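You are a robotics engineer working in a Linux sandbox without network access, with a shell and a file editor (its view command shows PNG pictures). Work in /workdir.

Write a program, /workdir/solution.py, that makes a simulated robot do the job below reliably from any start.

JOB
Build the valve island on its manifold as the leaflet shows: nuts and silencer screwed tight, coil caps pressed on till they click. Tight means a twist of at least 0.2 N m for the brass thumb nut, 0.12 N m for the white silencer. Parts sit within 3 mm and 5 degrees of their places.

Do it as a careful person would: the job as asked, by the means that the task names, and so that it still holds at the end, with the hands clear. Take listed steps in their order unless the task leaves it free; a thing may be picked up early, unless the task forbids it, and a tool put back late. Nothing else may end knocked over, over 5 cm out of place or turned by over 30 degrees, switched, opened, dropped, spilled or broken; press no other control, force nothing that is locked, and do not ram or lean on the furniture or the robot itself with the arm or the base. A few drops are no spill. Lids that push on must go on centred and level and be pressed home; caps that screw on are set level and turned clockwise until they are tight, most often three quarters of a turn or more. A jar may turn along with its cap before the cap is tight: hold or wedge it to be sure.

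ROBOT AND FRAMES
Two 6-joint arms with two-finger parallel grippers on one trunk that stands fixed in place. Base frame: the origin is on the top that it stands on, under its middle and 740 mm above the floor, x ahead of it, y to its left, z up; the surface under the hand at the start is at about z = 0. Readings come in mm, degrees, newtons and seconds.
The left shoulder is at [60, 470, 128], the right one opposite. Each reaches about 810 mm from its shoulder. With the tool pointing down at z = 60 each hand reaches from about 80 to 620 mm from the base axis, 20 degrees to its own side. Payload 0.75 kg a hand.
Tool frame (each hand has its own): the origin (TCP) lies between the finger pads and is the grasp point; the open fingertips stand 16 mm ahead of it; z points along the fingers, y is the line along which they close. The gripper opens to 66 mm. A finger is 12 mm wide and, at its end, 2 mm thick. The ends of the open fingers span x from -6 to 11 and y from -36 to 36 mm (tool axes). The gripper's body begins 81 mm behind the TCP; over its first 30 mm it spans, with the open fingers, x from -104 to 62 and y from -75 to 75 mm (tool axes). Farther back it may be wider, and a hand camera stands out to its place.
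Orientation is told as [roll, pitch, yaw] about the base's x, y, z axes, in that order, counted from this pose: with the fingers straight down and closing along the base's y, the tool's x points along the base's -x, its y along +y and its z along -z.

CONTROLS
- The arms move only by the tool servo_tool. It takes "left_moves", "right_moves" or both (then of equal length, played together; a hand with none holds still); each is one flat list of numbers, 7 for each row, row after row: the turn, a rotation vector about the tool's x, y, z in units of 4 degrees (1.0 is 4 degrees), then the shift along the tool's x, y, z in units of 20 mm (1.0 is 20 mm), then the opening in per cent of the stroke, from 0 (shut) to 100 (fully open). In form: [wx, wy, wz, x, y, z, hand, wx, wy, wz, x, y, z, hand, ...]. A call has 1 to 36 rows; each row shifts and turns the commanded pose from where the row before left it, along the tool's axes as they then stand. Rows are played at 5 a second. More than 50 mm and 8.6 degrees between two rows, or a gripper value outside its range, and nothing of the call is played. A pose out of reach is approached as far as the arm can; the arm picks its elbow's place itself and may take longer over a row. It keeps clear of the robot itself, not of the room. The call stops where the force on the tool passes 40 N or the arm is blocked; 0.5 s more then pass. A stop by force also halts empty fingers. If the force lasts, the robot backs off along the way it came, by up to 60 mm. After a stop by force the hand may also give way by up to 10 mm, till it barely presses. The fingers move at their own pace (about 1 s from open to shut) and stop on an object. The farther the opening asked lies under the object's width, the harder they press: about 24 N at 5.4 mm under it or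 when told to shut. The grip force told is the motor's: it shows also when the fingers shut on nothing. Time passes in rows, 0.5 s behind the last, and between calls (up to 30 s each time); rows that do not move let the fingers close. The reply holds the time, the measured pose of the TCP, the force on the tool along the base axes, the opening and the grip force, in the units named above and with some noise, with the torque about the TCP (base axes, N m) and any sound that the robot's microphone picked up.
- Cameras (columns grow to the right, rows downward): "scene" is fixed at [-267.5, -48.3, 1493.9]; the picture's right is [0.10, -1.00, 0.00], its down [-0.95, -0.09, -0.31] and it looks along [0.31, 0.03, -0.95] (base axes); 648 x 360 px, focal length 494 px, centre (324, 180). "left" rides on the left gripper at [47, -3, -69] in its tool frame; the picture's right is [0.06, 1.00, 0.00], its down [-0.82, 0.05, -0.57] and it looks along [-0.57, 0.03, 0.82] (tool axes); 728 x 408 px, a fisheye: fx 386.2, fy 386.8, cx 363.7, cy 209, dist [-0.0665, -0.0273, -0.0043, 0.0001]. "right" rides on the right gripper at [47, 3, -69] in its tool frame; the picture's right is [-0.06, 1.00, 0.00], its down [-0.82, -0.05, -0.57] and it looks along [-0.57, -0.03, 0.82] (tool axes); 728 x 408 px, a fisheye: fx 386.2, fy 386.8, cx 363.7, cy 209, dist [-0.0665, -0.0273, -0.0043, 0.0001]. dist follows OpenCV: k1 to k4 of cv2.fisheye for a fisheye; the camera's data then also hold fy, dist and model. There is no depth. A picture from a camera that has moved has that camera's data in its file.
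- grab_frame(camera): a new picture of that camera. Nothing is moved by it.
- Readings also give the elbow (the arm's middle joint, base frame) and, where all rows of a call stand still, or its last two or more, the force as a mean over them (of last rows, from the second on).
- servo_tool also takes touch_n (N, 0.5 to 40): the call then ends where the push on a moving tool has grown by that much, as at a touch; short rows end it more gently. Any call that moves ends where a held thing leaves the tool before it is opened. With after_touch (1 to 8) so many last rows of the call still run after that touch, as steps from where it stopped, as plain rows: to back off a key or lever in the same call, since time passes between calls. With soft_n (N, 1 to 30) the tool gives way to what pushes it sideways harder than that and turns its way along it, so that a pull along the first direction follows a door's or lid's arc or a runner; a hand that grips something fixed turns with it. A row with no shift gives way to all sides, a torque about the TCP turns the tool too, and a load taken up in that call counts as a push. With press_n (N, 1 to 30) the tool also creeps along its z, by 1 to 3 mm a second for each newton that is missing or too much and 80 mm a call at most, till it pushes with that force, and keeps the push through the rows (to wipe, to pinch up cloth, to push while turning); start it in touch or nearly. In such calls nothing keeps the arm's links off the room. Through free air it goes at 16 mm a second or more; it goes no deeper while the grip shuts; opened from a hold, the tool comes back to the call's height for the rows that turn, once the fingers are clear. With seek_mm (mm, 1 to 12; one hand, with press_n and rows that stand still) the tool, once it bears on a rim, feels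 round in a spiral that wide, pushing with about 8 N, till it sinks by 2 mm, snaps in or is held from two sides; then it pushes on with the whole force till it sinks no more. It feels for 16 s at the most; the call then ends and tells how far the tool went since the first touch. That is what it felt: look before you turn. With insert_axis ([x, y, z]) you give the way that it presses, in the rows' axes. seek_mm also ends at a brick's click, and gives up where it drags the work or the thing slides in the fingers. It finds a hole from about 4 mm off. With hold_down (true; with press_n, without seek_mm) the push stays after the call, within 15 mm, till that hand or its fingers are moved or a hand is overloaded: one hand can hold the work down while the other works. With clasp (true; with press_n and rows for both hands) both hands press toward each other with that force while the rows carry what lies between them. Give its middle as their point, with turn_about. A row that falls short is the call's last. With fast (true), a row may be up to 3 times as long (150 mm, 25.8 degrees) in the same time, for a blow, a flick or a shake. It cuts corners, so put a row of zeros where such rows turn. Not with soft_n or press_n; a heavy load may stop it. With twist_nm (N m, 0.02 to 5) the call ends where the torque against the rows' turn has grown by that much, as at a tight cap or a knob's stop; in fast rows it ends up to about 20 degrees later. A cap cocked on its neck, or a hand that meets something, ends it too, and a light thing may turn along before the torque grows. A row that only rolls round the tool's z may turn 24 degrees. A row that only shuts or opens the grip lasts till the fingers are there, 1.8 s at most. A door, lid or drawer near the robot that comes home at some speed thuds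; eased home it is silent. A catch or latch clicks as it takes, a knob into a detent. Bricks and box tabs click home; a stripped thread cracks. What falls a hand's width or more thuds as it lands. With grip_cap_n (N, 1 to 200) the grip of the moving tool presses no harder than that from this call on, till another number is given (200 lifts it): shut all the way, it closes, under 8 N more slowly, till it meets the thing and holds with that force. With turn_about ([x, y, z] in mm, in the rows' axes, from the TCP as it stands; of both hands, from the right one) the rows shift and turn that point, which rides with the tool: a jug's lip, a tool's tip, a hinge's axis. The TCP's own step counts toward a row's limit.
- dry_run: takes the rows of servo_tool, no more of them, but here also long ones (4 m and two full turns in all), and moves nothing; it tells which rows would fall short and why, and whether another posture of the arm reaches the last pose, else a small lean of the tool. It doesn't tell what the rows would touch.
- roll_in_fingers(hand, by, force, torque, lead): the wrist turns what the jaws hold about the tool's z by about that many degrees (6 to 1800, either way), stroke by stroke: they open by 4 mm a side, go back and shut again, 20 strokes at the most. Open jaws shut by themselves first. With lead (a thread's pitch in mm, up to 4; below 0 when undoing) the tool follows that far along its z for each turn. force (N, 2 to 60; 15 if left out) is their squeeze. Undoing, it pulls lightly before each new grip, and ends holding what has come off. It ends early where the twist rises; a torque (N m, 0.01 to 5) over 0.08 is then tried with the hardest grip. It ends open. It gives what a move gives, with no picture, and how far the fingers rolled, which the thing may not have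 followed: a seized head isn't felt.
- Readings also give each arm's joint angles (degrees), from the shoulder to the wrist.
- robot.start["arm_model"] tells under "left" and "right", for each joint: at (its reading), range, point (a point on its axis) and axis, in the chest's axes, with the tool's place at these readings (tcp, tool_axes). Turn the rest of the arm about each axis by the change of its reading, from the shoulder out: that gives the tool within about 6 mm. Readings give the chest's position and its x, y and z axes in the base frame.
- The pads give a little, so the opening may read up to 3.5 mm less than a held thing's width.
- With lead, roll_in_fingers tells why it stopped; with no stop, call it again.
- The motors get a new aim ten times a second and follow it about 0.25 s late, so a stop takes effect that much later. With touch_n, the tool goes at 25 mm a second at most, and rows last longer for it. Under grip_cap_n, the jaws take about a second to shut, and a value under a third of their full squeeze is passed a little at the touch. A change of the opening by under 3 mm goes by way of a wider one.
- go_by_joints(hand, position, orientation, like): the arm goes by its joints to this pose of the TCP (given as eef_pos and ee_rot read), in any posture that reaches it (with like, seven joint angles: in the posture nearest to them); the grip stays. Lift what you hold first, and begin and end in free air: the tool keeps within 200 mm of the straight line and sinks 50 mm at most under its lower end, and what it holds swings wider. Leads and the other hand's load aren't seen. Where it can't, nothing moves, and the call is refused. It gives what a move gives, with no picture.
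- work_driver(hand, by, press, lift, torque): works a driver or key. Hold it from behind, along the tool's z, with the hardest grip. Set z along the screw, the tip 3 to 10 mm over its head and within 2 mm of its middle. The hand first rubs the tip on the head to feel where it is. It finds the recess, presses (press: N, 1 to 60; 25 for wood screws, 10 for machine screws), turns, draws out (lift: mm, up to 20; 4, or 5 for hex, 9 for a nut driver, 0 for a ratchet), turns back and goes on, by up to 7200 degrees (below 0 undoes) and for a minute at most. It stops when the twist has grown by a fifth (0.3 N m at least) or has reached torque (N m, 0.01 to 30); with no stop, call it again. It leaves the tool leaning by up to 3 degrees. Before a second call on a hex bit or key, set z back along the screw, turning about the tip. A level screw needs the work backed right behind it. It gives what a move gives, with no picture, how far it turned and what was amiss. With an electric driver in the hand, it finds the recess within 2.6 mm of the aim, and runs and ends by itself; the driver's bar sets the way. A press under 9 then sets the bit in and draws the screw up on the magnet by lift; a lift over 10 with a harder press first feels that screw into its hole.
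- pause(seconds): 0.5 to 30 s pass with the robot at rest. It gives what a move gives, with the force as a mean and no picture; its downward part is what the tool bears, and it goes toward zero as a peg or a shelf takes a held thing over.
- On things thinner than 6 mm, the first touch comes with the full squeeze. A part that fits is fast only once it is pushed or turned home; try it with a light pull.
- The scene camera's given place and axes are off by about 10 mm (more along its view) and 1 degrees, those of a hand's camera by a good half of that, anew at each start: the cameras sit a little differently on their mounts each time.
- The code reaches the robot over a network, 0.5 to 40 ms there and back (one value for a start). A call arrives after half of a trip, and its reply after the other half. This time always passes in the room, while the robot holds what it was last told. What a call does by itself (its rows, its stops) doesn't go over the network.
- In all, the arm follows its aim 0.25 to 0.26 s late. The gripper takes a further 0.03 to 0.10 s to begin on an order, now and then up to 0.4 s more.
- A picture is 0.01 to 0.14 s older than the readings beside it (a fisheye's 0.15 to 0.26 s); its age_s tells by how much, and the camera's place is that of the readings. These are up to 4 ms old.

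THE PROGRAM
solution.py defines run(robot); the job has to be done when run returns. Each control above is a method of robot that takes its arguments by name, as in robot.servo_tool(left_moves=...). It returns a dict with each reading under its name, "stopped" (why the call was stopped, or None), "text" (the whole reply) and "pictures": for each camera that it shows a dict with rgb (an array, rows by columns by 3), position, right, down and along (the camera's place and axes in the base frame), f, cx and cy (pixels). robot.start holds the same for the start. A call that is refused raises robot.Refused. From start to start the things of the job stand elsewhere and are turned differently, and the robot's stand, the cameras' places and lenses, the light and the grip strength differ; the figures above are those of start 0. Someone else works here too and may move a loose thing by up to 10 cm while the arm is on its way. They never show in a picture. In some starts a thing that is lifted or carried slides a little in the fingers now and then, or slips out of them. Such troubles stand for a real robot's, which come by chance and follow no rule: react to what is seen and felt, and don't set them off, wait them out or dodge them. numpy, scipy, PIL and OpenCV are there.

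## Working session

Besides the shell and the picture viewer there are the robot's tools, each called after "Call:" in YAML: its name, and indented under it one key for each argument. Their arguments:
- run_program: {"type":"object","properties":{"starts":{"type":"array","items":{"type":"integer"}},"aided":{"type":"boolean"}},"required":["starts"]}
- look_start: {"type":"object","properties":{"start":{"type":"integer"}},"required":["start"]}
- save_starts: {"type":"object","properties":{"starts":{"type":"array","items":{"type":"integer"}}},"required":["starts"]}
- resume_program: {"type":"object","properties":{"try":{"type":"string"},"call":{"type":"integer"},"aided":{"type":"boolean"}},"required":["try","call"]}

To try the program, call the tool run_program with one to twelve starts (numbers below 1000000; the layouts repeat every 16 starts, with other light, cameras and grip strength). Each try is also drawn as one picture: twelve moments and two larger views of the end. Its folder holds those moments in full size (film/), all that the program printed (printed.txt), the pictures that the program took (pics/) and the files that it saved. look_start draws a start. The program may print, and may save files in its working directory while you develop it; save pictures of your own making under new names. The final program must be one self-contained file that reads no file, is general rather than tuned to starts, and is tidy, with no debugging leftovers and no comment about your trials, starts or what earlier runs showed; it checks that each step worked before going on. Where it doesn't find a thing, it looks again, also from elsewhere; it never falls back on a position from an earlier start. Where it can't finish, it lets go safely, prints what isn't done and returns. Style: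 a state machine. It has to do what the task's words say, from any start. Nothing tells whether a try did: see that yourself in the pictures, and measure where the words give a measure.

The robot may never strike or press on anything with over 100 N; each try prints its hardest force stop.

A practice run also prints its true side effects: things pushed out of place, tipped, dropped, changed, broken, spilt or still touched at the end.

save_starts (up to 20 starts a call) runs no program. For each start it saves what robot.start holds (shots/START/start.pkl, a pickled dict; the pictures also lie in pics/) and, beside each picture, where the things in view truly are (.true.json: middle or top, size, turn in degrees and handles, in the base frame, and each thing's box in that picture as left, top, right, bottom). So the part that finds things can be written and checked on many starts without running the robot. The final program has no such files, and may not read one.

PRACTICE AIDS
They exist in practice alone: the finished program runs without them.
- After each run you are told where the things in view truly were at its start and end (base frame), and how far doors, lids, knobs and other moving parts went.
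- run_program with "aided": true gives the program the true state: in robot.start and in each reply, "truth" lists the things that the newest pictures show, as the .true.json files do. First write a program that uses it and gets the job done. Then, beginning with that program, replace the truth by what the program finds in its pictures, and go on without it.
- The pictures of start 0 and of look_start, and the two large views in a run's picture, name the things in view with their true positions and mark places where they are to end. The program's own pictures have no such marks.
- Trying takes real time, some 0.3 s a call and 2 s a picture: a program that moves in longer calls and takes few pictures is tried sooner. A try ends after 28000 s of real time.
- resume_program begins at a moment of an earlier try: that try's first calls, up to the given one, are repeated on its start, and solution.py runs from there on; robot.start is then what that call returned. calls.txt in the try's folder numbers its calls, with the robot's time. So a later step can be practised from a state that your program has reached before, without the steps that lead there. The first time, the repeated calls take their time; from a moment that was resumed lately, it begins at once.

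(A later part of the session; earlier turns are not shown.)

```bash
cd /workdir && cat src/a_geometry.py src/b_shapes.py
```

```text
"""Builds the valve island of the leaflet with two arms and their hand cameras.

Lengths are in mm, angles in radians unless a name says degrees, poses are 4 x 4 matrices. The joint
readings are some degrees off, so each arm is first calibrated on the manifold; "world" poses are poses in
the frame that both arms then share. A state machine fetches, fits, fastens and checks one part after another.
"""
import functools
import itertools
from contextlib import suppress
from dataclasses import dataclass, field

import cv2
import numpy as np
from scipy.optimize import least_squares
from scipy.spatial.transform import Rotation

cv2.setNumThreads(1)
DEG = np.pi / 180


# ------------------------------------------------------------------------------------------------ geometry

def shift(x=0.0, y=0.0, z=0.0):
    pose = np.eye(4)
    pose[:3, 3] = x, y, z
    return pose


def turn(axis, angle):
    """The turn about the x (0), y (1) or z (2) axis."""
    pose, i, j = np.eye(4), (axis + 1) % 3, (axis + 2) % 3
    pose[i, i] = pose[j, j] = np.cos(angle)
    pose[j, i], pose[i, j] = np.sin(angle), -np.sin(angle)
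    return pose


def from_vector(vector):
    """The pose with this rotation vector (first three numbers) and position (last three)."""
    pose = shift(*vector[3:])
    pose[:3, :3] = cv2.Rodrigues(np.array(vector[:3], float))[0]
    return pose


def to_vector(pose):
    return np.r_[Rotation.from_matrix(pose[:3, :3]).as_rotvec(), pose[:3, 3]]


def about(point, move):
    """The same move with its turn about this point."""
    return shift(*point) @ move @ shift(*np.negative(point))


def turn_onto(start, end):
    """The rotation vector that takes one unit vector onto another."""
    axis = np.cross(start, end)
    return axis * np.arccos(np.clip(start @ end, -1, 1)) / (np.linalg.norm(axis) + 1e-12)


def inverse(pose):
    back = np.eye(4)
    back[:3, :3] = pose[:3, :3].T
    back[:3, 3] = -back[:3, :3] @ pose[:3, 3]
    return back


def apply(pose, points):
    return np.asarray(points, float) @ pose[:3, :3].T + pose[:3, 3]


def heading(pose):
    return np.arctan2(pose[1, 0], pose[0, 0])


def tilt(pose):
    return np.arccos(np.clip(pose[2, 2], -1, 1))


def level(pose):
    return shift(*pose[:3, 3]) @ turn(2, heading(pose))


def apart(a, b):
    """The level distance between two poses."""
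    return np.hypot(*(a[:2, 3] - b[:2, 3]))


def straight_way(start, end, step):
    """The poses after start up to end, at most step mm and step degrees apart."""
    move = to_vector(inverse(start) @ end)
    count = 1 + int(max(np.linalg.norm(move[:3]) / DEG, np.linalg.norm(move[3:])) / step)
    return [start @ from_vector(move * k / count) for k in range(1, count + 1)]


def spread(turns_deg, shifts):
    """Six standard deviations for a pose, from one or three for its turns and for its shifts."""
    return np.r_[np.broadcast_to(turns_deg, 3) * DEG, np.broadcast_to(shifts, 3)]


def grid(*axes):
    """All triples from three lists of numbers."""
    return np.stack(np.meshgrid(*axes, indexing="ij"), -1).reshape(-1, 3)


def steps(limit, step):
    return np.arange(-(limit // step), limit // step + 1) * step


DOWN = turn(1, np.pi)


def tool_pose(position, yaw=0.0, pitch=0.0):
    """Fingers down; the camera looks along yaw, and a pitch leans the fingertips toward its side."""
    return shift(*position) @ turn(2, yaw) @ turn(1, pitch) @ DOWN


# ---------------------------------------------------------------------------------------------- kinematics

SHOULDERS = {"left": np.array([60.0, 470.0, 128.0]), "right": np.array([60.0, -470.0, 128.0])}
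UPPER_ARM, ELBOW_BEND, FOREARM, HAND = 305.86, 11.227 * DEG, 300.0, 199.7
JOINT_RANGE = np.array([[-170, -95, 24, -100, 10, -168], [170, 66, 172, 100, 122, 168]]) * DEG


def forward(side, q):
    """The tool's pose at these joint angles."""
    elbow = shift(*SHOULDERS[side]) @ turn(2, q[0]) @ turn(1, q[1] + ELBOW_BEND) @ shift(z=UPPER_ARM)
    wrist = elbow @ turn(1, q[2] - ELBOW_BEND - np.pi / 2) @ shift(x=FOREARM)
    return wrist @ turn(0, q[3]) @ turn(1, q[4]) @ turn(0, q[5]) @ turn(1, np.pi / 2) @ shift(z=HAND)


def joints_for(side, tool):
    """The joint angles for this pose of the tool; the arm is stretched where the pose is too far."""
    wrist = tool[:3, 3] - HAND * tool[:3, 2] - SHOULDERS[side]
    reach = min(np.linalg.norm(wrist), UPPER_ARM + FOREARM - 1e-6)
    at_shoulder = np.arccos((UPPER_ARM ** 2 + reach ** 2 - FOREARM ** 2) / (2 * UPPER_ARM * reach))
    at_elbow = np.arccos((UPPER_ARM ** 2 + FOREARM ** 2 - reach ** 2) / (2 * UPPER_ARM * FOREARM))
    waist = np.arctan2(wrist[1], wrist[0])
    shoulder = np.arctan2(np.hypot(*wrist[:2]), wrist[2]) - at_shoulder - ELBOW_BEND
    elbow = np.pi - at_elbow + ELBOW_BEND
    rest = turn(1, np.pi / 2 - shoulder - elbow) @ turn(2, -waist) @ tool @ turn(1, -np.pi / 2)
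    return np.array([waist, shoulder, elbow, np.arctan2(rest[1, 0], -rest[2, 0]),
                     np.arccos(np.clip(rest[0, 0], -1, 1)), np.arctan2(rest[0, 1], rest[0, 2])])


def tool_reading(reply, side):
    pose = shift(*reply[side + "_eef_pos"])
    pose[:3, :3] = Rotation.from_euler("xyz", reply[side + "_ee_rot"], degrees=True).as_matrix()
    return pose @ DOWN


def camera_reading(data):
    pose = shift(*data["position"])
    pose[:3, :3] = Rotation.from_matrix(np.c_[data["right"], data["down"], data["along"]]).as_matrix()
    return pose
from a_geometry import *


# -------------------------------------------------------------------------------------------------- shapes

# How the colour changes from inside a thing to outside it.
TONES = {"any": (0, 0, 0), "dark": (0.58, 0.58, 0.58), "light": (-0.58, -0.58, -0.58), "green": (1, -1, 0),
         "yellow": (-0.5, -0.5, 1), "brass": (-1, 0, 1)}
UP = np.array([0.0, 0.0, 1.0])


class Shape:
    """Boxes and upright posts, with points along the edges that a camera may see of them.

    Each edge point has six vectors: its place, the edge's direction, the normals of the two faces that meet
    there, the way out of the thing and the tone.
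    """

    def __init__(self, step=1.0):
        """Straight edges get a point every step, round ones every mm."""
        self.step, self.boxes, self.posts, self.edges = step, [], [], np.zeros((0, 6, 3))

    def members(self, pose):
        """The (shape, pose) pairs that may hide this one's edges."""
        return [(self, pose)] if self.boxes or self.posts else []

    def line(self, start, end, face, other, out, tone):
        start, end = np.array(start, float), np.array(end, float)
        count = max(2, round(np.linalg.norm(end - start) / self.step))
        places = start + np.outer((np.arange(count) + 0.5) / count, end - start)
        rows = np.broadcast_arrays(places, (end - start) / np.linalg.norm(end - start), face, other, out, TONES[tone])
        self.edges = np.r_[self.edges, np.stack(rows, 1)]
        return self

    def rim(self, x, y, z, radius, tone, facing=1, wall=0):
        """A level circle; without a wall it is the mouth of a hole."""
        count = max(12, round(2 * np.pi * radius))
        angles = np.arange(count) * 2 * np.pi / count
        out = np.c_[np.cos(angles), np.sin(angles), 0 * angles]
        rows = np.broadcast_arrays(out * radius + (x, y, z), np.cross(UP, out), facing * UP, wall * out,
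                                   out + wall * facing * UP, TONES[tone])
        self.edges = np.r_[self.edges, np.stack(rows, 1)]
        return self

    def box(self, xs, ys, zs, tone=None):
        ends, axes = np.array([xs, ys, zs], float).T, np.eye(3)
        self.boxes.append(ends)
        for a, i, j in itertools.product(range(3), (0, 1), (0, 1)) if tone else ():
            b, c = (a + 1) % 3, (a + 2) % 3
            corners = ends.copy()
            corners[:, b], corners[:, c] = ends[i, b], ends[j, c]
            face, other = (2 * i - 1) * axes[b], (2 * j - 1) * axes[c]
            self.line(*corners, face, other, face + other, tone)
        return self

    def post(self, x, y, zs, radius, tone=None, rims=(True, True)):
        self.posts.append((np.array([x, y], float), zs, radius, tone))
        for z, facing, wanted in zip(zs, (-1, 1), rims):
            if tone and wanted:
                self.rim(x, y, z, radius, tone, facing, wall=1)
        return self

    def edges_from(self, eye):
        """Place, direction, way out and tone of the edge points that face this eye."""
        place, along, face, other, out, tone = self.edges.transpose(1, 0, 2)
        first, second = ((eye - place) * face).sum(1) > 0, ((eye - place) * other).sum(1) > 0
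        rows = [np.stack([place, along, out, tone * (first != second)[:, None]], 1)[first | second]]
        for centre, zs, radius, tone in self.posts:
            way = eye[:2] - centre
            if tone and np.hypot(*way) > 1.3 * radius:
                heights = np.arange(zs[0] + self.step / 2, zs[1], self.step)
                for sign in (-1, 1):
                    angle = np.arctan2(way[1], way[0]) + sign * np.arccos(radius / np.hypot(*way))
                    out = np.array([np.cos(angle), np.sin(angle), 0])
                    places = np.r_[centre, 0] + radius * out + np.outer(heights, UP)
                    rows.append(np.stack(np.broadcast_arrays(places, UP, out, TONES[tone]), 1))
        return np.concatenate(rows)

    def solids(self):
        """The boxes' low and high corners; the posts' middles, feet, tops and radii."""
        boxes = np.reshape(self.boxes, (-1, 2, 3))
        posts = np.reshape([(*centre, *zs, radius) for centre, zs, radius, _ in self.posts], (-1, 5))
        return boxes[:, 0], boxes[:, 1], posts[:, :2], *posts[:, 2:].T

    def bounds(self):
        """The middle and half the size of a box round the solids."""
        lows, highs, middles, feet, tops, radii = self.solids
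        corners = np.r_[lows, highs, np.c_[middles - radii[:, None], feet], np.c_[middles + radii[:, None], tops]]
        return (corners.min(0) + corners.max(0)) / 2, np.ptp(corners, axis=0) / 2

    def hides(self, eye, points, grow):
        """Which points lie behind or inside the solids, seen from the eye."""
        lows, highs, middles, feet, tops, radii = self.solids
        rays = points - eye + 1e-9
        a, b = (lows - grow - eye) / rays[:, None], (highs + grow - eye) / rays[:, None]
        square, starts = (rays[:, :2] ** 2).sum(1, keepdims=True), eye[:2] - middles
        nearest = -rays[:, :2] @ starts.T / square
        half = np.sqrt(np.maximum(nearest ** 2 - ((starts ** 2).sum(1) - (radii + grow) ** 2) / square, 0))
        c, d = (feet - grow - eye[2]) / rays[:, 2:], (tops + grow - eye[2]) / rays[:, 2:]
        enter = np.hstack([np.minimum(a, b).max(2), np.maximum(nearest - half, np.minimum(c, d))])
        leave = np.hstack([np.maximum(a, b).min(2), np.minimum(nearest + half, np.maximum(c, d))])
        return ((leave > enter) & (enter < 1) & (leave > 0)).any(1)

    def distance(self, points):
        """How far each point is from the solids; below zero inside them."""
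        lows, highs, middles, feet, tops, radii = self.solids
        points = points[:, None]
        beside = np.linalg.norm(points[..., :2] - middles, axis=2) - radii
        above = np.maximum(feet - points[..., 2], points[..., 2] - tops)
        beyond = np.hstack([np.maximum(lows - points, points - highs), np.dstack([beside, above, beside - 1e3])])
        return (np.linalg.norm(np.maximum(beyond, 0), axis=2) + np.minimum(beyond.max(2), 0)).min(1)


class Group:
    """Several (shape, pose) pairs that are looked for as one."""

    def __init__(self, things):
        self.things = things

    def members(self, pose):
        return [(shape, pose @ own) for shape, own in self.things]

    def edges_from(self, eye):
        parts = [(shape.edges_from(apply(inverse(pose), eye)), pose) for shape, pose in self.things]
        return np.concatenate([np.hstack([apply(pose, rows[:, :1]), rows[:, 1:3] @ pose[:3, :3].T, rows[:, 3:]])
                               for rows, pose in parts])


# The world's origin is on the table under the manifold's middle, with x toward its back and y to the left.
DECK = 32.0
STATIONS = (72.0, 24.0, -24.0, -72.0)
STUD_X, STUD_Y, STUD_SHOULDER, STUD_TOP = -22.0, 120.0, DECK + 26.3, DECK + 50.0
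EXHAUST = (27.0, -120.0)
DOWEL_TOP = DECK + 10.7
PLATE_HEIGHT, VALVE_HEIGHT, COIL_HEIGHT, BAR_HEIGHT, REST_HEIGHT = 4.0, 23.0, 30.0, 8.0, 8.0
TUBE_X, TUBE_TOP = 17.0, 63.0


def manifold_shape():
    shape = Shape(4).box((-44.9, 44.9), (-144.8, 144.8), (0, DECK), "dark").rim(*EXHAUST, DECK, 6.5, "dark")
    shape.box((-60, -45), (-90, 90), (8, 24)).box((-15, 15), (-170, 170), (0, 7))
    for y in STATIONS:
        for x in (-14, 0, 14):
            shape.rim(x, y, DECK + 0.3, 3.27, "dark")
        for x in (-28, 28):
            shape.post(x, y, (DECK, DOWEL_TOP), 2.5)
    for y in (-STUD_Y, STUD_Y):
        shape.post(STUD_X, y, (DECK, STUD_SHOULDER), 6.9, "any", rims=(False, True))
        shape.post(STUD_X, y, (STUD_SHOULDER, STUD_TOP), 2.9, "any", rims=(False, False))
    return shape


def plate_shape():
    shape = Shape().box((-34.85, 34.85), (-12.9, 12.9), (0.5, PLATE_HEIGHT - 0.5), "green")
    for x, radius in ((-28, 3.17), (-14, 4.1), (0, 4.1), (14, 4.1), (28, 3.17)):
        shape.rim(x, 0, PLATE_HEIGHT - 0.5, radius, "any")
    return shape


def valve_shape():
    shape = Shape().box((-34.75, 34.75), (-12.8, 12.8), (0, VALVE_HEIGHT), "any")
    shape.box((32.2, 34.75), (-12.8, 12.8), (VALVE_HEIGHT, 26), "any")
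    shape.post(TUBE_X, 0, (VALVE_HEIGHT, TUBE_TOP - 2), 4.47, "any", rims=(True, False))
    return shape.rim(TUBE_X, 0, TUBE_TOP - 0.6, 3.6, "any")


def coil_shape():
    shape = Shape().box((-13.87, 13.87), (-12.87, 12.87), (0, COIL_HEIGHT), "any").rim(0, 0, COIL_HEIGHT, 5.2, "any")
    shape.box((-17.9, -13.87), (-8.8, 8.8), (8.3, 25.9), "any")
    for y in (-5, 5):
        shape.box((-24.9, -17.9), (y - 0.4, y + 0.4), (16.3, 22), "brass")
    return shape


def bar_shape():
    shape = Shape(5).box((-133.9, 133.9), (-7.93, 7.93), (0.2, BAR_HEIGHT - 0.2), "any")
    return shape.rim(-STUD_Y, 0, BAR_HEIGHT, 3.55, "any").rim(STUD_Y, 0, BAR_HEIGHT, 3.55, "any")


def cap_shape():
    return Shape().post(0, 0, (0, 12.2), 9.47, "yellow").post(0, 0, (12.2, 14), 8.05).rim(0, 0, 14, 8.05, "any")


def nut_shape():
    shape = Shape().post(0, 0, (0, 6.5), 7).post(0, 0, (6.5, 15), 12.55, "brass", rims=(True, False))
    return shape.post(0, 0, (15, 15.8), 11.8).rim(0, 0, 15.8, 12.1, "any").rim(0, 0, 15.8, 3.35, "any")


def silencer_shape():
    shape = Shape().post(0, 0, (0, 10), 6).post(0, 0, (10, 17), 11.4)
    return shape.post(0, 0, (17, 49.6), 11.47, "any").rim(0, 0, 51.1, 9.9, "any")


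def rest_shape():
    """The wooden rest of the clamp bar, which lies along its x on two cross pieces."""
    shape = Shape(3).box((-79, 79), (-7.6, 7.6), (0, 4.5), "yellow")
    return shape.box((-91, -79), (-20, 20), (0, REST_HEIGHT), "yellow").box((79, 91), (-20, 20), (0, REST_HEIGHT), "yellow")


def leaflet_shape():
    """The board in its own plane: x runs up it from the middle of its foot."""
    shape = Shape(4).box((0, 297), (-211, 211), (-4, 0))
    for start, end, out in (((0, -210), (0, 210), (-1, 0, 0)), ((0, 210), (297, 210), (0, 1, 0)),
                            ((0, -210), (297, -210), (0, -1, 0))):
        shape.line((*start, 0), (*end, 0), UP, 0, out, "light")
    return shape


def robot_shape():
    """The mast, and the room that the robot keeps free round the arms' feet, in its base frame."""
    shape = Shape().post(-10, 0, (0, 45), 50).post(-10, 0, (45, 100), 38).post(-15, 0, (100, 700), 22)
    for x, y, _ in SHOULDERS.values():
        shape.post(x, y, (0, 92), 100).post(x, y, (92, 170), 55)
    return shape


TIPS = np.array([4.0, 0.0, 16.0])  # The point between the fingertips, in the tool's frame.


def finger_shape(width):
    """Three sharp edges of each finger, in the tool's frame."""
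    shape = Shape()
    for sign in (-1, 1):
        y = sign * width / 2
        for start, end, out in (((9, y, 16), (-1, y, 16), UP),
                                ((-1.8, y + sign * 0.15, 14), (-15.6, y + sign * 4, -23.5), (-1, 0, 0)),
                                ((9.2, y + sign * 2.7, 14), (14, y + sign * 13.5, -10.5), (1, sign, 0))):
            shape.line(start, end, -UP, 0, out, "dark")
    return shape


def finger_corners(width, sign, z):
    """The corners of a cut through one finger, in the tool's frame."""
    back = 16 - z
    return [(x, sign * (width / 2 + y), z) for x in (-1.2 - 0.37 * back, 9 + 0.2 * back)
            for y in (0.1 * back, 2 + 0.44 * back)]


@functools.lru_cache
def hand_points(width):
    """Points over the fingers, their rail, the two camera cases and the wrist, in the tool's frame."""
    boxes = [((-22, 22), (-77, 77), (-104, -79)), ((22, 60), (-11, 11), (-91, -71)),
             ((-112, -38), (-22, 22), (-138, -90)), ((-38, 38), (-38, 38), (-220, -104))]
    points = [grid(*(np.linspace(low, high, (high - low) // 18 + 2) for low, high in box)) for box in boxes]
    for sign, back in itertools.product((-1, 1), (0, 4, 9, 15, 22, 30, 39, 49, 60, 72)):
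        ys = sign * (width / 2 + np.linspace(0.1 * back, min(2 + 0.44 * back, 28), 2 + back // 25))
        points.append(grid(np.linspace(-1.2 - 0.37 * back, 9 + 0.27 * back, 3 + back // 12), ys, [16 - back]))
    return np.concatenate(points)


def clearance(points, things, limit=20.0):
    """How near the points come to any of these (shape, pose) pairs, up to the limit."""
    for shape, pose in things:
        (middle, half), local = shape.bounds, apply(inverse(pose), points)
        near = local[(np.abs(local - middle) < half + max(limit, 0)).all(1)]
        limit = min(limit, shape.distance(near).min()) if len(near) else limit
    return limit


MANIFOLD, LEAFLET, BAR_REST, ROBOT = manifold_shape(), leaflet_shape(), rest_shape(), robot_shape()
LEAFLET_LEAN = shift(z=4) @ turn(1, -61 * DEG)
TABLE = np.array([[-415.0, -590.0], [365.0, 590.0]])

# Colours against the table's grey: the ranges of red, green and blue as shares of the greatest, and of that.
COLOURS = {"green": ((0, 0.78), (1, 1), (0, 0.85), (0.25, 9)), "blue": ((0, 0.75), (0, 0.9), (1, 1), (0.3, 9)),
           "yellow": ((0.88, 1), (0.85, 1), (0, 0.62), (0.4, 9)), "brass": ((0.95, 1), (0.6, 1), (0, 0.78), (0.3, 9)),
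           "white": ((0.85, 1), (0.85, 1), (0.8, 1), (1.05, 9)), "grey": ((0.85, 1), (0.85, 1), (0.85, 1), (0.62, 9)),
           "black": ((0.8, 1), (0.8, 1), (0.8, 1), (0, 0.85)), "steel": ((0.93, 1), (0.85, 1), (0.75, 1), (0.2, 1.3))}


@dataclass(eq=False)
class Kind:
    """A kind of part. Its frame is at its foot, with x along its length; the fingers close along its y."""
    name: str
    count: int
    shape: Shape
    colour: str
    length: float
    width: float
    top: float
    ends: int  # How many turns about z leave it alike; 0 if it is round.
    patches: list  # Where its top shows its colour.
    hold: float  # How far over its foot the fingertips take it.
    entry: float  # How far over its seat it first meets what guides it.
    handles: tuple  # Where a fallen one can be pinched: x, z, the axis along which the fingers close, and its size there.
    falls: tuple = ()  # How else it can lie, as an axis and degrees; the first is half-way back to upright.
    places: tuple = (0,)  # Where along it the fingertips may take it.
    leans: tuple = (0, -15, 15)  # The hand's pitches in degrees with which it can be fitted.
    raised: float = 0.0  # How far over the table it may lie.
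    short: float = 0.0  # How far over its seat it may stop before it is let go, screwed or pressed.
    twist: float = 0.0  # The twist in N m that makes it tight.
    squeeze: float = 200.0  # The most that the fingers press while they turn it; they slip before its thread strips.

    def points(self):
        """Points over its solids."""
        middle, half = self.shape.bounds
        points = middle + grid(*(np.linspace(-size, size, int(size / 3) + 2) for size in half))
        return points[self.shape.distance(points) < 2]

    def lying(self, pose):
        """The part turned as in this pose, with the middle of its body over the origin and touching the table."""
        x, y, _ = apply(pose, self.top / 2 * UP)
        return shift(-x, -y, -apply(pose, self.points)[:, 2].min()) @ pose

    def postures(self):
        return [np.eye(4)] + [self.lying(turn(axis, angle * DEG)) for axis, angle in self.falls]


def valve_kind(name, colour):
    return Kind(name, 2, valve_shape(), colour, 70, 26, VALVE_HEIGHT, 1, list(itertools.product(range(-28, 9, 6), (-8, 0, 8))),
                hold=10, entry=8, places=(0, -6, 8, -14), falls=((1, -90), (0, 90), (0, -90), (1, 90), (1, -142)),
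                handles=((0, 12, 1, 26), (-18, 12, 1, 26), (18, 12, 1, 26), (TUBE_X, 46, 0, 9), (TUBE_X, 46, 1, 9)))


RING = [(np.cos(a), np.sin(a)) for a in np.arange(8) * np.pi / 4]
PLATE = Kind("seal plate", 4, plate_shape(), "green", 70, 26, PLATE_HEIGHT, 2,
             list(itertools.product(range(-28, 29, 7), (-8.5, 8.5))), hold=-1, entry=11, raised=14, short=3.5,
             handles=((0, 2, 1, 26), (-22, 2, 1, 26), (22, 2, 1, 26), (0, 2, 2, 3), (-22, 2, 2, 3), (22, 2, 2, 3)))
BLUE_VALVE, SILVER_VALVE = valve_kind("blue valve", "blue"), valve_kind("silver valve", "grey")
BAR = Kind("clamp bar", 1, bar_shape(), "steel", 268, 16, BAR_HEIGHT, 2, [(x, 0) for x in range(-108, 109, 9)],
           hold=0.5, entry=STUD_TOP - DECK - PLATE_HEIGHT - VALVE_HEIGHT, leans=(-10,), raised=4, handles=((0, 4, 1, 16),))
NUT = Kind("brass nut", 2, nut_shape(), "brass", 25, 25, 16, 0, [(8 * x, 8 * y) for x, y in RING],
           hold=5, entry=15, places=(-4,), short=6, twist=0.2, handles=((0, 11, 1, 25),), falls=((1, 90), (1, 50), (1, 180)))
SILENCER = Kind("silencer", 1, silencer_shape(), "white", 23, 23, 51, 0, [(5 * x, 5 * y) for x, y in RING],
                hold=35, entry=8, places=(-4,), short=3.5, twist=0.12, squeeze=24,
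                handles=((0, 38, 1, 23),), falls=((1, 90), (1, 180)))
COIL = Kind("coil", 4, coil_shape(), "black", 28, 26, COIL_HEIGHT, 1, [(9 * x, 9 * y) for x, y in RING],
            hold=13, entry=TUBE_TOP - VALVE_HEIGHT, handles=((0, 15, 1, 26), (0, 15, 2, 30)),
            falls=((1, 90), (0, 90), (0, -90), (1, 180), (1, -56)))
CAP = Kind("coil cap", 4, cap_shape(), "yellow", 19, 19, 14, 0, [(0, 0)] + [(3 * x, 3 * y) for x, y in RING],
           hold=3, entry=10, short=3, handles=((0, 7, 1, 19), (0, 7, 2, 14)), falls=((1, 90), (1, 180)))
KINDS = (PLATE, BLUE_VALVE, CAP, NUT, BAR, COIL, SILENCER, SILVER_VALVE)


def leaflet_steps():
    """The kinds of part and their seats in the world, in the leaflet's order."""
    plate_top = DECK + PLATE_HEIGHT
    valve_top = plate_top + VALVE_HEIGHT
    valves = (BLUE_VALVE, SILVER_VALVE, SILVER_VALVE, BLUE_VALVE)
    return [*((PLATE, shift(0, y, DECK)) for y in STATIONS),
            *((kind, shift(0, y, plate_top)) for kind, y in zip(valves, STATIONS)),
            (BAR, shift(STUD_X, 0, valve_top) @ turn(2, np.pi / 2)),
            *((NUT, shift(STUD_X, y, valve_top + BAR_HEIGHT)) for y in (STUD_Y, -STUD_Y)),
            (SILENCER, shift(*EXHAUST, DECK - 8)),
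            *((COIL, shift(TUBE_X, y, valve_top)) for y in STATIONS),
            *((CAP, shift(TUBE_X, y, valve_top + COIL_HEIGHT)) for y in STATIONS)]
```

```bash
cd /workdir && cat src/c_vision.py
```

```text
from b_shapes import *


# -------------------------------------------------------------------------------------------------- vision

class Picture:
    """A picture of a hand's fisheye camera, with the camera's pose and the pixels that show no finger."""

    def __init__(self, data, pose, mount, width, grey=150.0):
        self.rgb, self.pose, self.grey, self.kept_slopes = data["rgb"], pose, grey, {}
        self.focal, self.centre, self.bend = np.array([data["f"], data["fy"]]), (data["cx"], data["cy"]), data["dist"]
        self.smooth = cv2.GaussianBlur(self.rgb.astype(np.float32), (0, 0), 0.8)
        self.clear = np.zeros(self.rgb.shape[:2], np.uint8)
        cv2.circle(self.clear, tuple(map(int, self.centre)), 352, 1, -1)
        self.clear[:3], self.clear[-3:] = 0, 0
        for sign, z in itertools.product((-1, 1), np.arange(16, -56, -8)) if mount is not None else ():
            corners = finger_corners(width, sign, z) + finger_corners(width, sign, z - 8)
            outline = cv2.convexHull(self.project(apply(pose @ inverse(mount), corners)).astype(np.int32))
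            cv2.fillConvexPoly(self.clear, outline, 0)
            cv2.polylines(self.clear, [outline], True, 0, 7)

    @property
    def eye(self):
        return self.pose[:3, 3]

    def project(self, points):
        local = (points - self.eye) @ self.pose[:3, :3]
        radius = np.hypot(local[..., 0], local[..., 1]) + 1e-9
        angle = np.minimum(np.arctan2(radius, local[..., 2]), 1.3)
        square, k = angle * angle, self.bend
        scale = angle * (1 + square * (k[0] + square * (k[1] + square * (k[2] + square * k[3])))) / radius
        return local[..., :2] * scale[..., None] * self.focal + self.centre

    def shows(self, pixels):
        return read_at(self.clear, pixels, cv2.INTER_NEAREST) > 0

    def colours(self, points):
        """The colours at these places against the table's grey, and which of the places are in view."""
        pixels = self.project(points)
        return (read_at(self.smooth, pixels) / self.grey).astype(np.float32), self.shows(pixels)

    def slopes(self, blur):
        """How the blurred colours change across and down the picture."""
        if blur not in self.kept_slopes:
            soft = cv2.GaussianBlur(self.smooth, (0, 0), blur)
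            self.kept_slopes = {blur: [cv2.Sobel(soft, -1, *way) / 8 * self.clear[..., None] for way in ((1, 0), (0, 1))]}
        return self.kept_slopes[blur]

    def hidden(self, points, things, grow):
        """Which points lie behind any of these (shape, pose) pairs."""
        behind = np.zeros(len(points), bool)
        if len(points) and things:
            middle = points.mean(0)
            sight, size = middle - self.eye, np.linalg.norm(points - middle, axis=1).max() + grow
            for shape, pose in things:
                centre, half = shape.bounds
                way = apply(pose, centre) - self.eye
                if np.linalg.norm(way - sight * min(1, way @ sight / (sight @ sight))) < np.linalg.norm(half) + size:
                    back = inverse(pose)
                    behind |= shape.hides(apply(back, self.eye), apply(back, points), grow)
        return behind

    def edge_rows(self, shape, pose, others=(), every=1):
        """The shape's edge points that are in view, in its own frame."""
        rows = shape.edges_from(apply(inverse(pose), self.eye))[::every]
        rows = rows[self.shows(self.project(apply(pose, rows[:, 0])))]
        places = apply(pose, rows[:, 0])
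        return rows[~(self.hidden(places, shape.members(pose), -0.25) | self.hidden(places, others, 0.3))]

    def trace(self, rows, pose):
        """The places of these edge points, their pixels, their outward normals in the picture and their tones."""
        places = apply(pose, rows[:, :1] + 0.1 * rows[:, :3] * [[0], [1], [1]])
        pixels, along, out = self.project(places).transpose(1, 0, 2)
        normals = (along - pixels)[:, ::-1] * (1, -1)
        normals /= np.linalg.norm(normals, axis=1, keepdims=True) + 1e-12
        normals[(normals * (out - pixels)).sum(1) < 0] *= -1
        return places[:, 0], pixels, normals, rows[:, 3]

    def edges(self, shape, pose, others=(), every=1):
        return self.trace(self.edge_rows(shape, pose, others, every), pose)

    def nearest_edges(self, pixels, normals, tones, reach):
        """How far along each normal the likeliest edge of that tone lies, and how sharp it is (0 to 1)."""
        steps = np.arange(-reach - 1.5, reach + 1.6, 0.5)
        colours = read_at(self.smooth, pixels[:, None] + normals[:, None] * steps[:, None], cv2.INTER_CUBIC)
        rise = toned(colours[:, 2:] - colours[:, :-2], tones[:, None])
        before, at, after, steps = rise[:, :-2], rise[:, 1:-1], rise[:, 2:], steps[2:-2]
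        sharp = np.where((at > before) & (at >= after) & (at > 1.5), at / (np.abs(at) + 8), 0)
        best = np.arange(len(at)), (sharp * np.exp(-(steps / reach) ** 2)).argmax(1)
        bend = np.minimum(before[best] - 2 * at[best] + after[best], -1e-6)
        return np.where(sharp[best] > 0, steps[best[1]] + 0.25 * (before - after)[best] / bend, 0), sharp[best]


def read_at(image, pixels, mode=cv2.INTER_LINEAR):
    if pixels.size == 0:
        return np.zeros(pixels.shape[:-1] + image.shape[2:], image.dtype)
    grid = pixels.astype(np.float32).reshape(-1, pixels.shape[-2], 2)
    return cv2.remap(image, grid, None, mode).reshape(pixels.shape[:-1] + image.shape[2:])


def toned(change, tones, plain=1.0):
    """A colour change measured along the tone, or its size where there is no tone."""
    return np.where(tones.any(-1), (change * tones).sum(-1), plain * np.linalg.norm(change, axis=-1))


@dataclass
class Fit:
    """A pose, what the edges say of it (an information matrix in its own axes) and the share of them found."""
    pose: np.ndarray
    information: np.ndarray
    support: float
    points: int


def fit(views, pose, doubt, others=(), reaches=(6, 4, 3, 2, 2), about=None):
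    """Moves the pose till the shapes' edges lie on those of the pictures; views are (picture, shape) pairs.

    doubt holds the standard deviations of the pose's departure from about (by default, where it starts).
    """
    about, prior = pose if about is None else about, np.diag(1 / doubt ** 2)
    for count, reach in enumerate(reaches):
        if count % 3 == 0:
            in_view = [(picture, picture.edge_rows(shape, pose, others)) for picture, shape in views]
        rows = []
        for picture, edge_rows in in_view:
            places, pixels, normals, tones = picture.trace(edge_rows, pose)
            pulls = ((picture.project(places + 0.01 * pose[:3, :3].T[:, None]) - pixels) * normals).sum(2).T / 0.01
            if len(places):
                rows.append(np.c_[np.cross(apply(inverse(pose), places), pulls), pulls,
                                  np.stack(picture.nearest_edges(pixels, normals, tones, reach), 1)])
        if not rows:
            return Fit(pose, np.zeros((6, 6)), 0.0, 0)
        rows = np.concatenate(rows)
        slopes, gaps, sharp = rows[:, :6], rows[:, 6], rows[:, 7]
        departure, step = to_vector(inverse(about) @ pose), np.zeros(6)
        for scale in np.maximum(reach / np.arange(2, 6), 0.5):
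            weights = sharp / (1 + ((gaps - slopes @ step) / scale) ** 2) ** 2 / (2 * scale) ** 2
            information = slopes.T @ (slopes * weights[:, None])
            step = np.linalg.solve(information + prior, slopes.T @ (weights * gaps) - prior @ departure)
        pose = pose @ from_vector(step)
    found = (np.abs(gaps - slopes @ step) < 1) * np.minimum(2 * sharp, 1)
    return Fit(pose, information, found.mean(), len(found))


def scan(views, poses, offsets, blur, others=(), every=2):
    """For each pose, the offset that lays the shapes best on the pictures' edges: (score, pose), best first."""
    results = []
    for pose in poses:
        total, count = np.zeros(len(offsets)), 1
        for picture, shape in views:
            across, down = picture.slopes(blur)
            places, _, normals, tones = picture.edges(shape, pose, others, every)
            pixels = picture.project(places + offsets[:, None])
            rise = toned(read_at(across, pixels) * normals[:, :1] + read_at(down, pixels) * normals[:, 1:], tones, 0.5)
            total, count = total + (rise / (np.abs(rise) + 2)).sum(1), count + len(places)
        results.append((total.max() / count, shift(*offsets[total.argmax()]) @ pose))
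    return sorted(results, key=lambda result: -result[0])


def adjoint(pose):
    """Carries a small turn and shift from the pose's axes into those that it is given in."""
    matrix = np.kron(np.eye(2), pose[:3, :3])
    matrix[3:, :3] = np.cross(pose[:3, 3], pose[:3, :3].T).T
    return matrix


def find_manifold(picture):
    """Searches the middle of the table, in a picture whose pose is only roughly known."""
    views = [(picture, MANIFOLD)]
    starts = scan(views, [shift(x=320) @ turn(2, yaw * DEG) for yaw in steps(24, 3)],
                  grid(steps(140, 5), steps(140, 5), [0]), blur=2.5, every=5)
    return max((fit(views, pose, spread(5, 30), reaches=(14, 12, 10, 8, 6, 4, 3, 2, 2)) for _, pose in starts[:3]),
               key=lambda found: found.support)


def find_leaflet(pictures):
    """The pose of the board, which leans back behind the manifold."""
    poses = [shift(x=150) @ turn(2, yaw * DEG) @ LEAFLET_LEAN for yaw in steps(12, 1.5)]
    return scan([(picture, LEAFLET) for picture in pictures], poses, grid(steps(60, 3), steps(120, 6), [0]), 3, every=4)[0][1]


def find_bar_rest(pictures):
    """The pose of the rest, which lies before the manifold."""
    poses = [shift(x=-125) @ turn(2, (90 + yaw) * DEG) for yaw in steps(6, 2)]
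    return scan([(picture, BAR_REST) for picture in pictures], poses, grid(steps(30, 2), steps(40, 2), [0]), 2, every=4)[0][1]


def has_colour(colours, name):
    most = colours.max(-1, keepdims=True)
    values, (low, high) = np.concatenate([colours / (most + 1e-9), most], -1), np.transpose(COLOURS[name])
    return ((values >= low - 1e-4) & (values <= high + 1e-4)).all(-1)


def outline_scores(picture, kind, points, scale):
    """How well the outline and colour of the kind's top show round each point of a square grid, and at what yaw."""
    colours, seen = picture.colours(points)
    coloured = has_colour(colours, kind.colour) & seen
    layers = np.dstack([np.log(colours + 0.05), coloured]).astype(np.float32)
    layers[~seen, :3] = np.nan
    long, wide, middle = kind.length / scale, kind.width / scale, (len(points) - 1) / 2
    best, best_yaw = np.zeros((2, *seen.shape), np.float32)
    span = 1 if not kind.ends else 90 if kind.length < 1.2 * kind.width else 180
    for yaw in np.arange(0, span, min(12, 900 / kind.length)) if coloured.sum() > 0.3 * long * wide else ():
        rotate = cv2.getRotationMatrix2D((middle, middle), -yaw, 1)
        turned = cv2.warpAffine(layers, rotate, seen.shape)
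        score = cv2.blur(turned[..., 3], (round(0.7 * wide), round(0.8 * long)))
        for way, half, size in ((0, long / 2, (round(0.7 * wide), 1)), (1, wide / 2, (1, round(0.8 * long)))):
            change = cv2.transform(cv2.absdiff(np.roll(turned, 1, way), np.roll(turned, -1, way)), np.c_[1.0, 1, 1, 0])
            cv2.patchNaNs(change, 0)
            side = cv2.blur(change / (change + 0.3), size)
            ends = np.roll(side, round(half), way) * np.roll(side, -round(half), way)
            score *= np.sqrt(np.maximum(ends, 0))
        score = cv2.warpAffine(score, rotate, seen.shape, flags=cv2.WARP_INVERSE_MAP + cv2.INTER_LINEAR)
        best_yaw[score > best] = yaw * DEG
        best = np.maximum(best, score)
    return best, best_yaw, seen


def spot(pictures, kind, others, near=None):
    """Poses where the pictures agree that such a part may stand, best first; near a place, if one is given."""
    scale, radius = 3.0 if kind.length > 50 else 2.0, 370 if near is None else 200
    size = np.r_[np.ptp(TABLE, axis=0) / scale + 1].astype(int)
    total, views, best, best_yaw = np.zeros((4, *size), np.float32)
    axis = steps(radius, scale)
    for picture in pictures:
        middle = np.round(((picture.eye if near is None else near)[:2] - TABLE[0]) / scale).astype(int)
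        x, y = TABLE[0] + scale * middle
        points = grid(x + axis, y + axis, [kind.top + kind.raised]).reshape(len(axis), len(axis), 3)
        score, yaw, seen = outline_scores(picture, kind, points, scale)
        coarse = points[::5, ::5]
        free = ~picture.hidden(coarse.reshape(-1, 3), others, -4).reshape(coarse.shape[:2])
        seen &= cv2.resize(free.astype(np.uint8), seen.shape, interpolation=cv2.INTER_NEAREST) > 0
        weight = cv2.erode(seen.astype(np.float32), np.ones((round(20 / scale),) * 2))
        weight *= (np.hypot(*np.meshgrid(axis, axis)) < radius) / np.linalg.norm(points - picture.eye, axis=2) ** 3
        onto_table = np.c_[np.eye(2), middle[::-1] - len(axis) // 2]
        score, yaw, weight = (cv2.warpAffine(layer, onto_table, size[::-1], flags=cv2.INTER_NEAREST)
                              for layer in (score, yaw, weight))
        total += weight * cv2.GaussianBlur(cv2.dilate(score, np.ones((3, 3))), (3, 3), 0)
        views += weight
        best_yaw = np.where(weight * score ** 3 > best, yaw, best_yaw)
        best = np.maximum(best, weight * score ** 3)
    score = total / (views + 0.2 / 400 ** 3)
    peaks = np.argwhere((score > 0.12) & (score == cv2.dilate(score, np.ones((9, 9)))))
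    found = [(score[i, j], shift(*TABLE[0] + (scale * i, scale * j), kind.raised) @ turn(2, best_yaw[i, j])) for i, j in peaks]
    return sorted(found, key=lambda result: -result[0])


def spot_bar(pictures, others):
    """Poses where a dark ridge of the bar's size crosses the table, best first."""
    axis = steps(660, 3)
    points = grid(axis, axis, [BAR_HEIGHT]).reshape(len(axis), len(axis), 3)
    on_table = ((points[..., :2] > TABLE[0]) & (points[..., :2] < TABLE[1])).all(2)
    shade, nearest = np.full(on_table.shape, np.nan, np.float32), np.full(on_table.shape, 550.0)
    for picture in pictures:
        colours, seen = picture.colours(points)
        distance = np.linalg.norm(points - picture.eye, axis=2)
        seen &= on_table & (distance < nearest)
        seen[seen] = ~picture.hidden(points[seen], others, 3)
        shade[seen], nearest[seen] = np.log(colours[seen].mean(1) + 0.05), distance[seen]
    found, middle = [], (len(axis) - 1) / 2
    for yaw in np.arange(0, 180, 1.5):
        turned = cv2.warpAffine(shade, cv2.getRotationMatrix2D((middle, middle), -yaw, 1), shade.shape)
        beside, inside = ([np.roll(turned, way * cells, 1) for way in (-1, 1)] for cells in (5, 1))
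        ridge = np.minimum(*beside) - np.maximum(*inside)
        score = cv2.blur(np.nan_to_num(ridge / (np.abs(ridge) + 0.1)), (3, round(BAR.length / 3)))
        i, j = np.unravel_index(score.argmax(), score.shape)
        found.append((score[i, j], turn(2, yaw * DEG) @ shift(axis[i], axis[j], BAR.raised)))
    return sorted(found, key=lambda result: -result[0])


def coloured_share(picture, kind, pose, others=()):
    """The share of the part's top, where that is in view, that has the kind's colour."""
    points = apply(pose, [(x, y, kind.top + 0.5) for x, y in kind.patches])
    colours, seen = picture.colours(points)
    seen &= ~picture.hidden(points, [(kind.shape, pose), *others], 0)
    return has_colour(colours[seen], kind.colour).sum() / max(seen.sum(), 0.4 * len(points))


def examine(pictures, kind, pose, others, slack=6.0):
    """Fits a loose part that stands within slack of this pose. Its support counts its colour too."""
    views = [(picture, kind.shape) for picture in pictures]
    if kind is BAR:
        poses = [pose @ turn(2, yaw * DEG) @ turn(1, pitch * DEG) for yaw in steps(3, 1) for pitch in steps(2.5, 2.5)]
        offsets = grid(steps(3 * slack, 3), steps(slack + 4, 1.25), steps(4, 4))
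        starts = [start @ shift(z=4) @ turn(0, roll * DEG) @ shift(z=-4) for roll in (0, -28, 28)
                  for _, start in scan(views, poses, offsets @ level(pose)[:3, :3].T, 1.2, others, every=3)[:2]]
    else:
        swing = min((slack + 4) / kind.length, 0.4) if kind.ends else 0
        poses = [pose @ turn(2, yaw) for yaw in steps(swing, 0.08)]
        starts = [scan(views, poses, grid(steps(slack, 1.2), steps(slack, 1.2), [0]), 1.5, others, every=3)[0][1], pose]
    doubt = spread((3, 2, 3) if kind is BAR else (0.4, 0.4, 5), (5, 5, 6 if kind.raised else 2))
    found = max((fit(views, start, doubt, others, reaches=(5, 3, 2, 2)) for start in starts),
                key=lambda each: each.support - 0.12 * tilt(each.pose))
    share = max((coloured_share(picture, kind, found.pose, others) for picture in pictures), default=0)
    found.support *= min(1.0, share / 0.7)
    return found


def identify(pictures, kind, pose, others):
    """Examines the part each way round that the outline of its top allows, and takes the likeliest."""
    count = 4 if kind is COIL else 2 if kind.ends == 1 else 1
    fits = [examine(pictures, kind, pose @ turn(2, 2 * np.pi * k / count), others) for k in range(count)]
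    return max(fits, key=lambda each: (each.support - 0.4) * each.points)


class Calibration:
    """Where an arm's tool and camera truly are in the world, given its joint readings."""

    DOUBT = np.r_[np.array([30, 0.5, 0.5, 4, 4, 4]) * DEG, 1000, 1000, 15]
    WOBBLE = spread(0.12, 0.35)

    def __init__(self, side, told_mount):
        self.side, self.told_mount, self.seen_mount = side, told_mount, told_mount
        self.sightings, self.grey = [], 150.0
        self.adopt(np.zeros(15))

    def adopt(self, values):
        """The values: the base's yaw, five joint offsets, the base's place, the camera's move on its mount."""
        self.values, self.offsets = values, np.r_[0, values[1:6]]
        self.base = shift(*values[6:9]) @ turn(2, values[0])
        self.mount = from_vector(values[9:]) @ self.seen_mount

    def tool(self, q):
        return self.base @ forward(self.side, q + self.offsets)

    def joints(self, tool):
        return joints_for(self.side, inverse(self.base) @ tool) - self.offsets

    def joints_in(self, data):
        return joints_for(self.side, camera_reading(data) @ inverse(self.told_mount))

    def picture(self, data, width):
        return Picture(data, self.tool(self.joints_in(data)) @ self.mount, self.mount, width, self.grey)

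    def see_fingers(self, shots):
        """Finds the camera's place on the tool from (picture data, opening) pairs."""
        views = [(Picture(data, self.told_mount, None, width), finger_shape(width)) for data, width in shots]
        start = scan(views, [np.eye(4)], grid(steps(12, 1), steps(12, 1), steps(24, 2)), blur=2.5, every=4)[0][1]
        found = fit(views, start, spread(0.6, 8), reaches=(10, 8, 6, 4, 3, 2, 2))
        self.seen_mount = inverse(found.pose) @ self.told_mount
        self.adopt(self.values)
        return found.support > 0.6

    def see_manifold(self, data, picture, found):
        """Adds a view in which the manifold was found, and fits the values to all such views."""
        camera = inverse(found.pose) @ picture.pose
        carry = adjoint(inverse(camera))
        covariance = carry @ np.linalg.inv(found.information + np.diag(1 / spread(5, 30) ** 2)) @ carry.T
        weights = np.linalg.inv(np.linalg.cholesky(covariance + np.diag(self.WOBBLE ** 2)))
        if not self.sightings:
            base = inverse(shift(*found.pose[:2, 3]) @ turn(2, heading(found.pose)))
            self.adopt(np.r_[heading(base), np.zeros(5), base[:3, 3], np.zeros(6)])
        self.sightings.append((self.joints_in(data), camera, weights))

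        def misfit(values):
            self.adopt(values)
            gaps = [w @ to_vector(inverse(self.tool(q) @ self.mount) @ seen) for q, seen, w in self.sightings]
            return np.concatenate([*gaps, values[:9] / self.DOUBT, values[9:] / spread(0.3, 0.25)])

        scale = np.r_[[DEG] * 6, [4] * 3, spread(1, 4)]
        self.adopt(least_squares(misfit, self.values, loss="soft_l1", x_scale=scale, ftol=1e-4).x)
```

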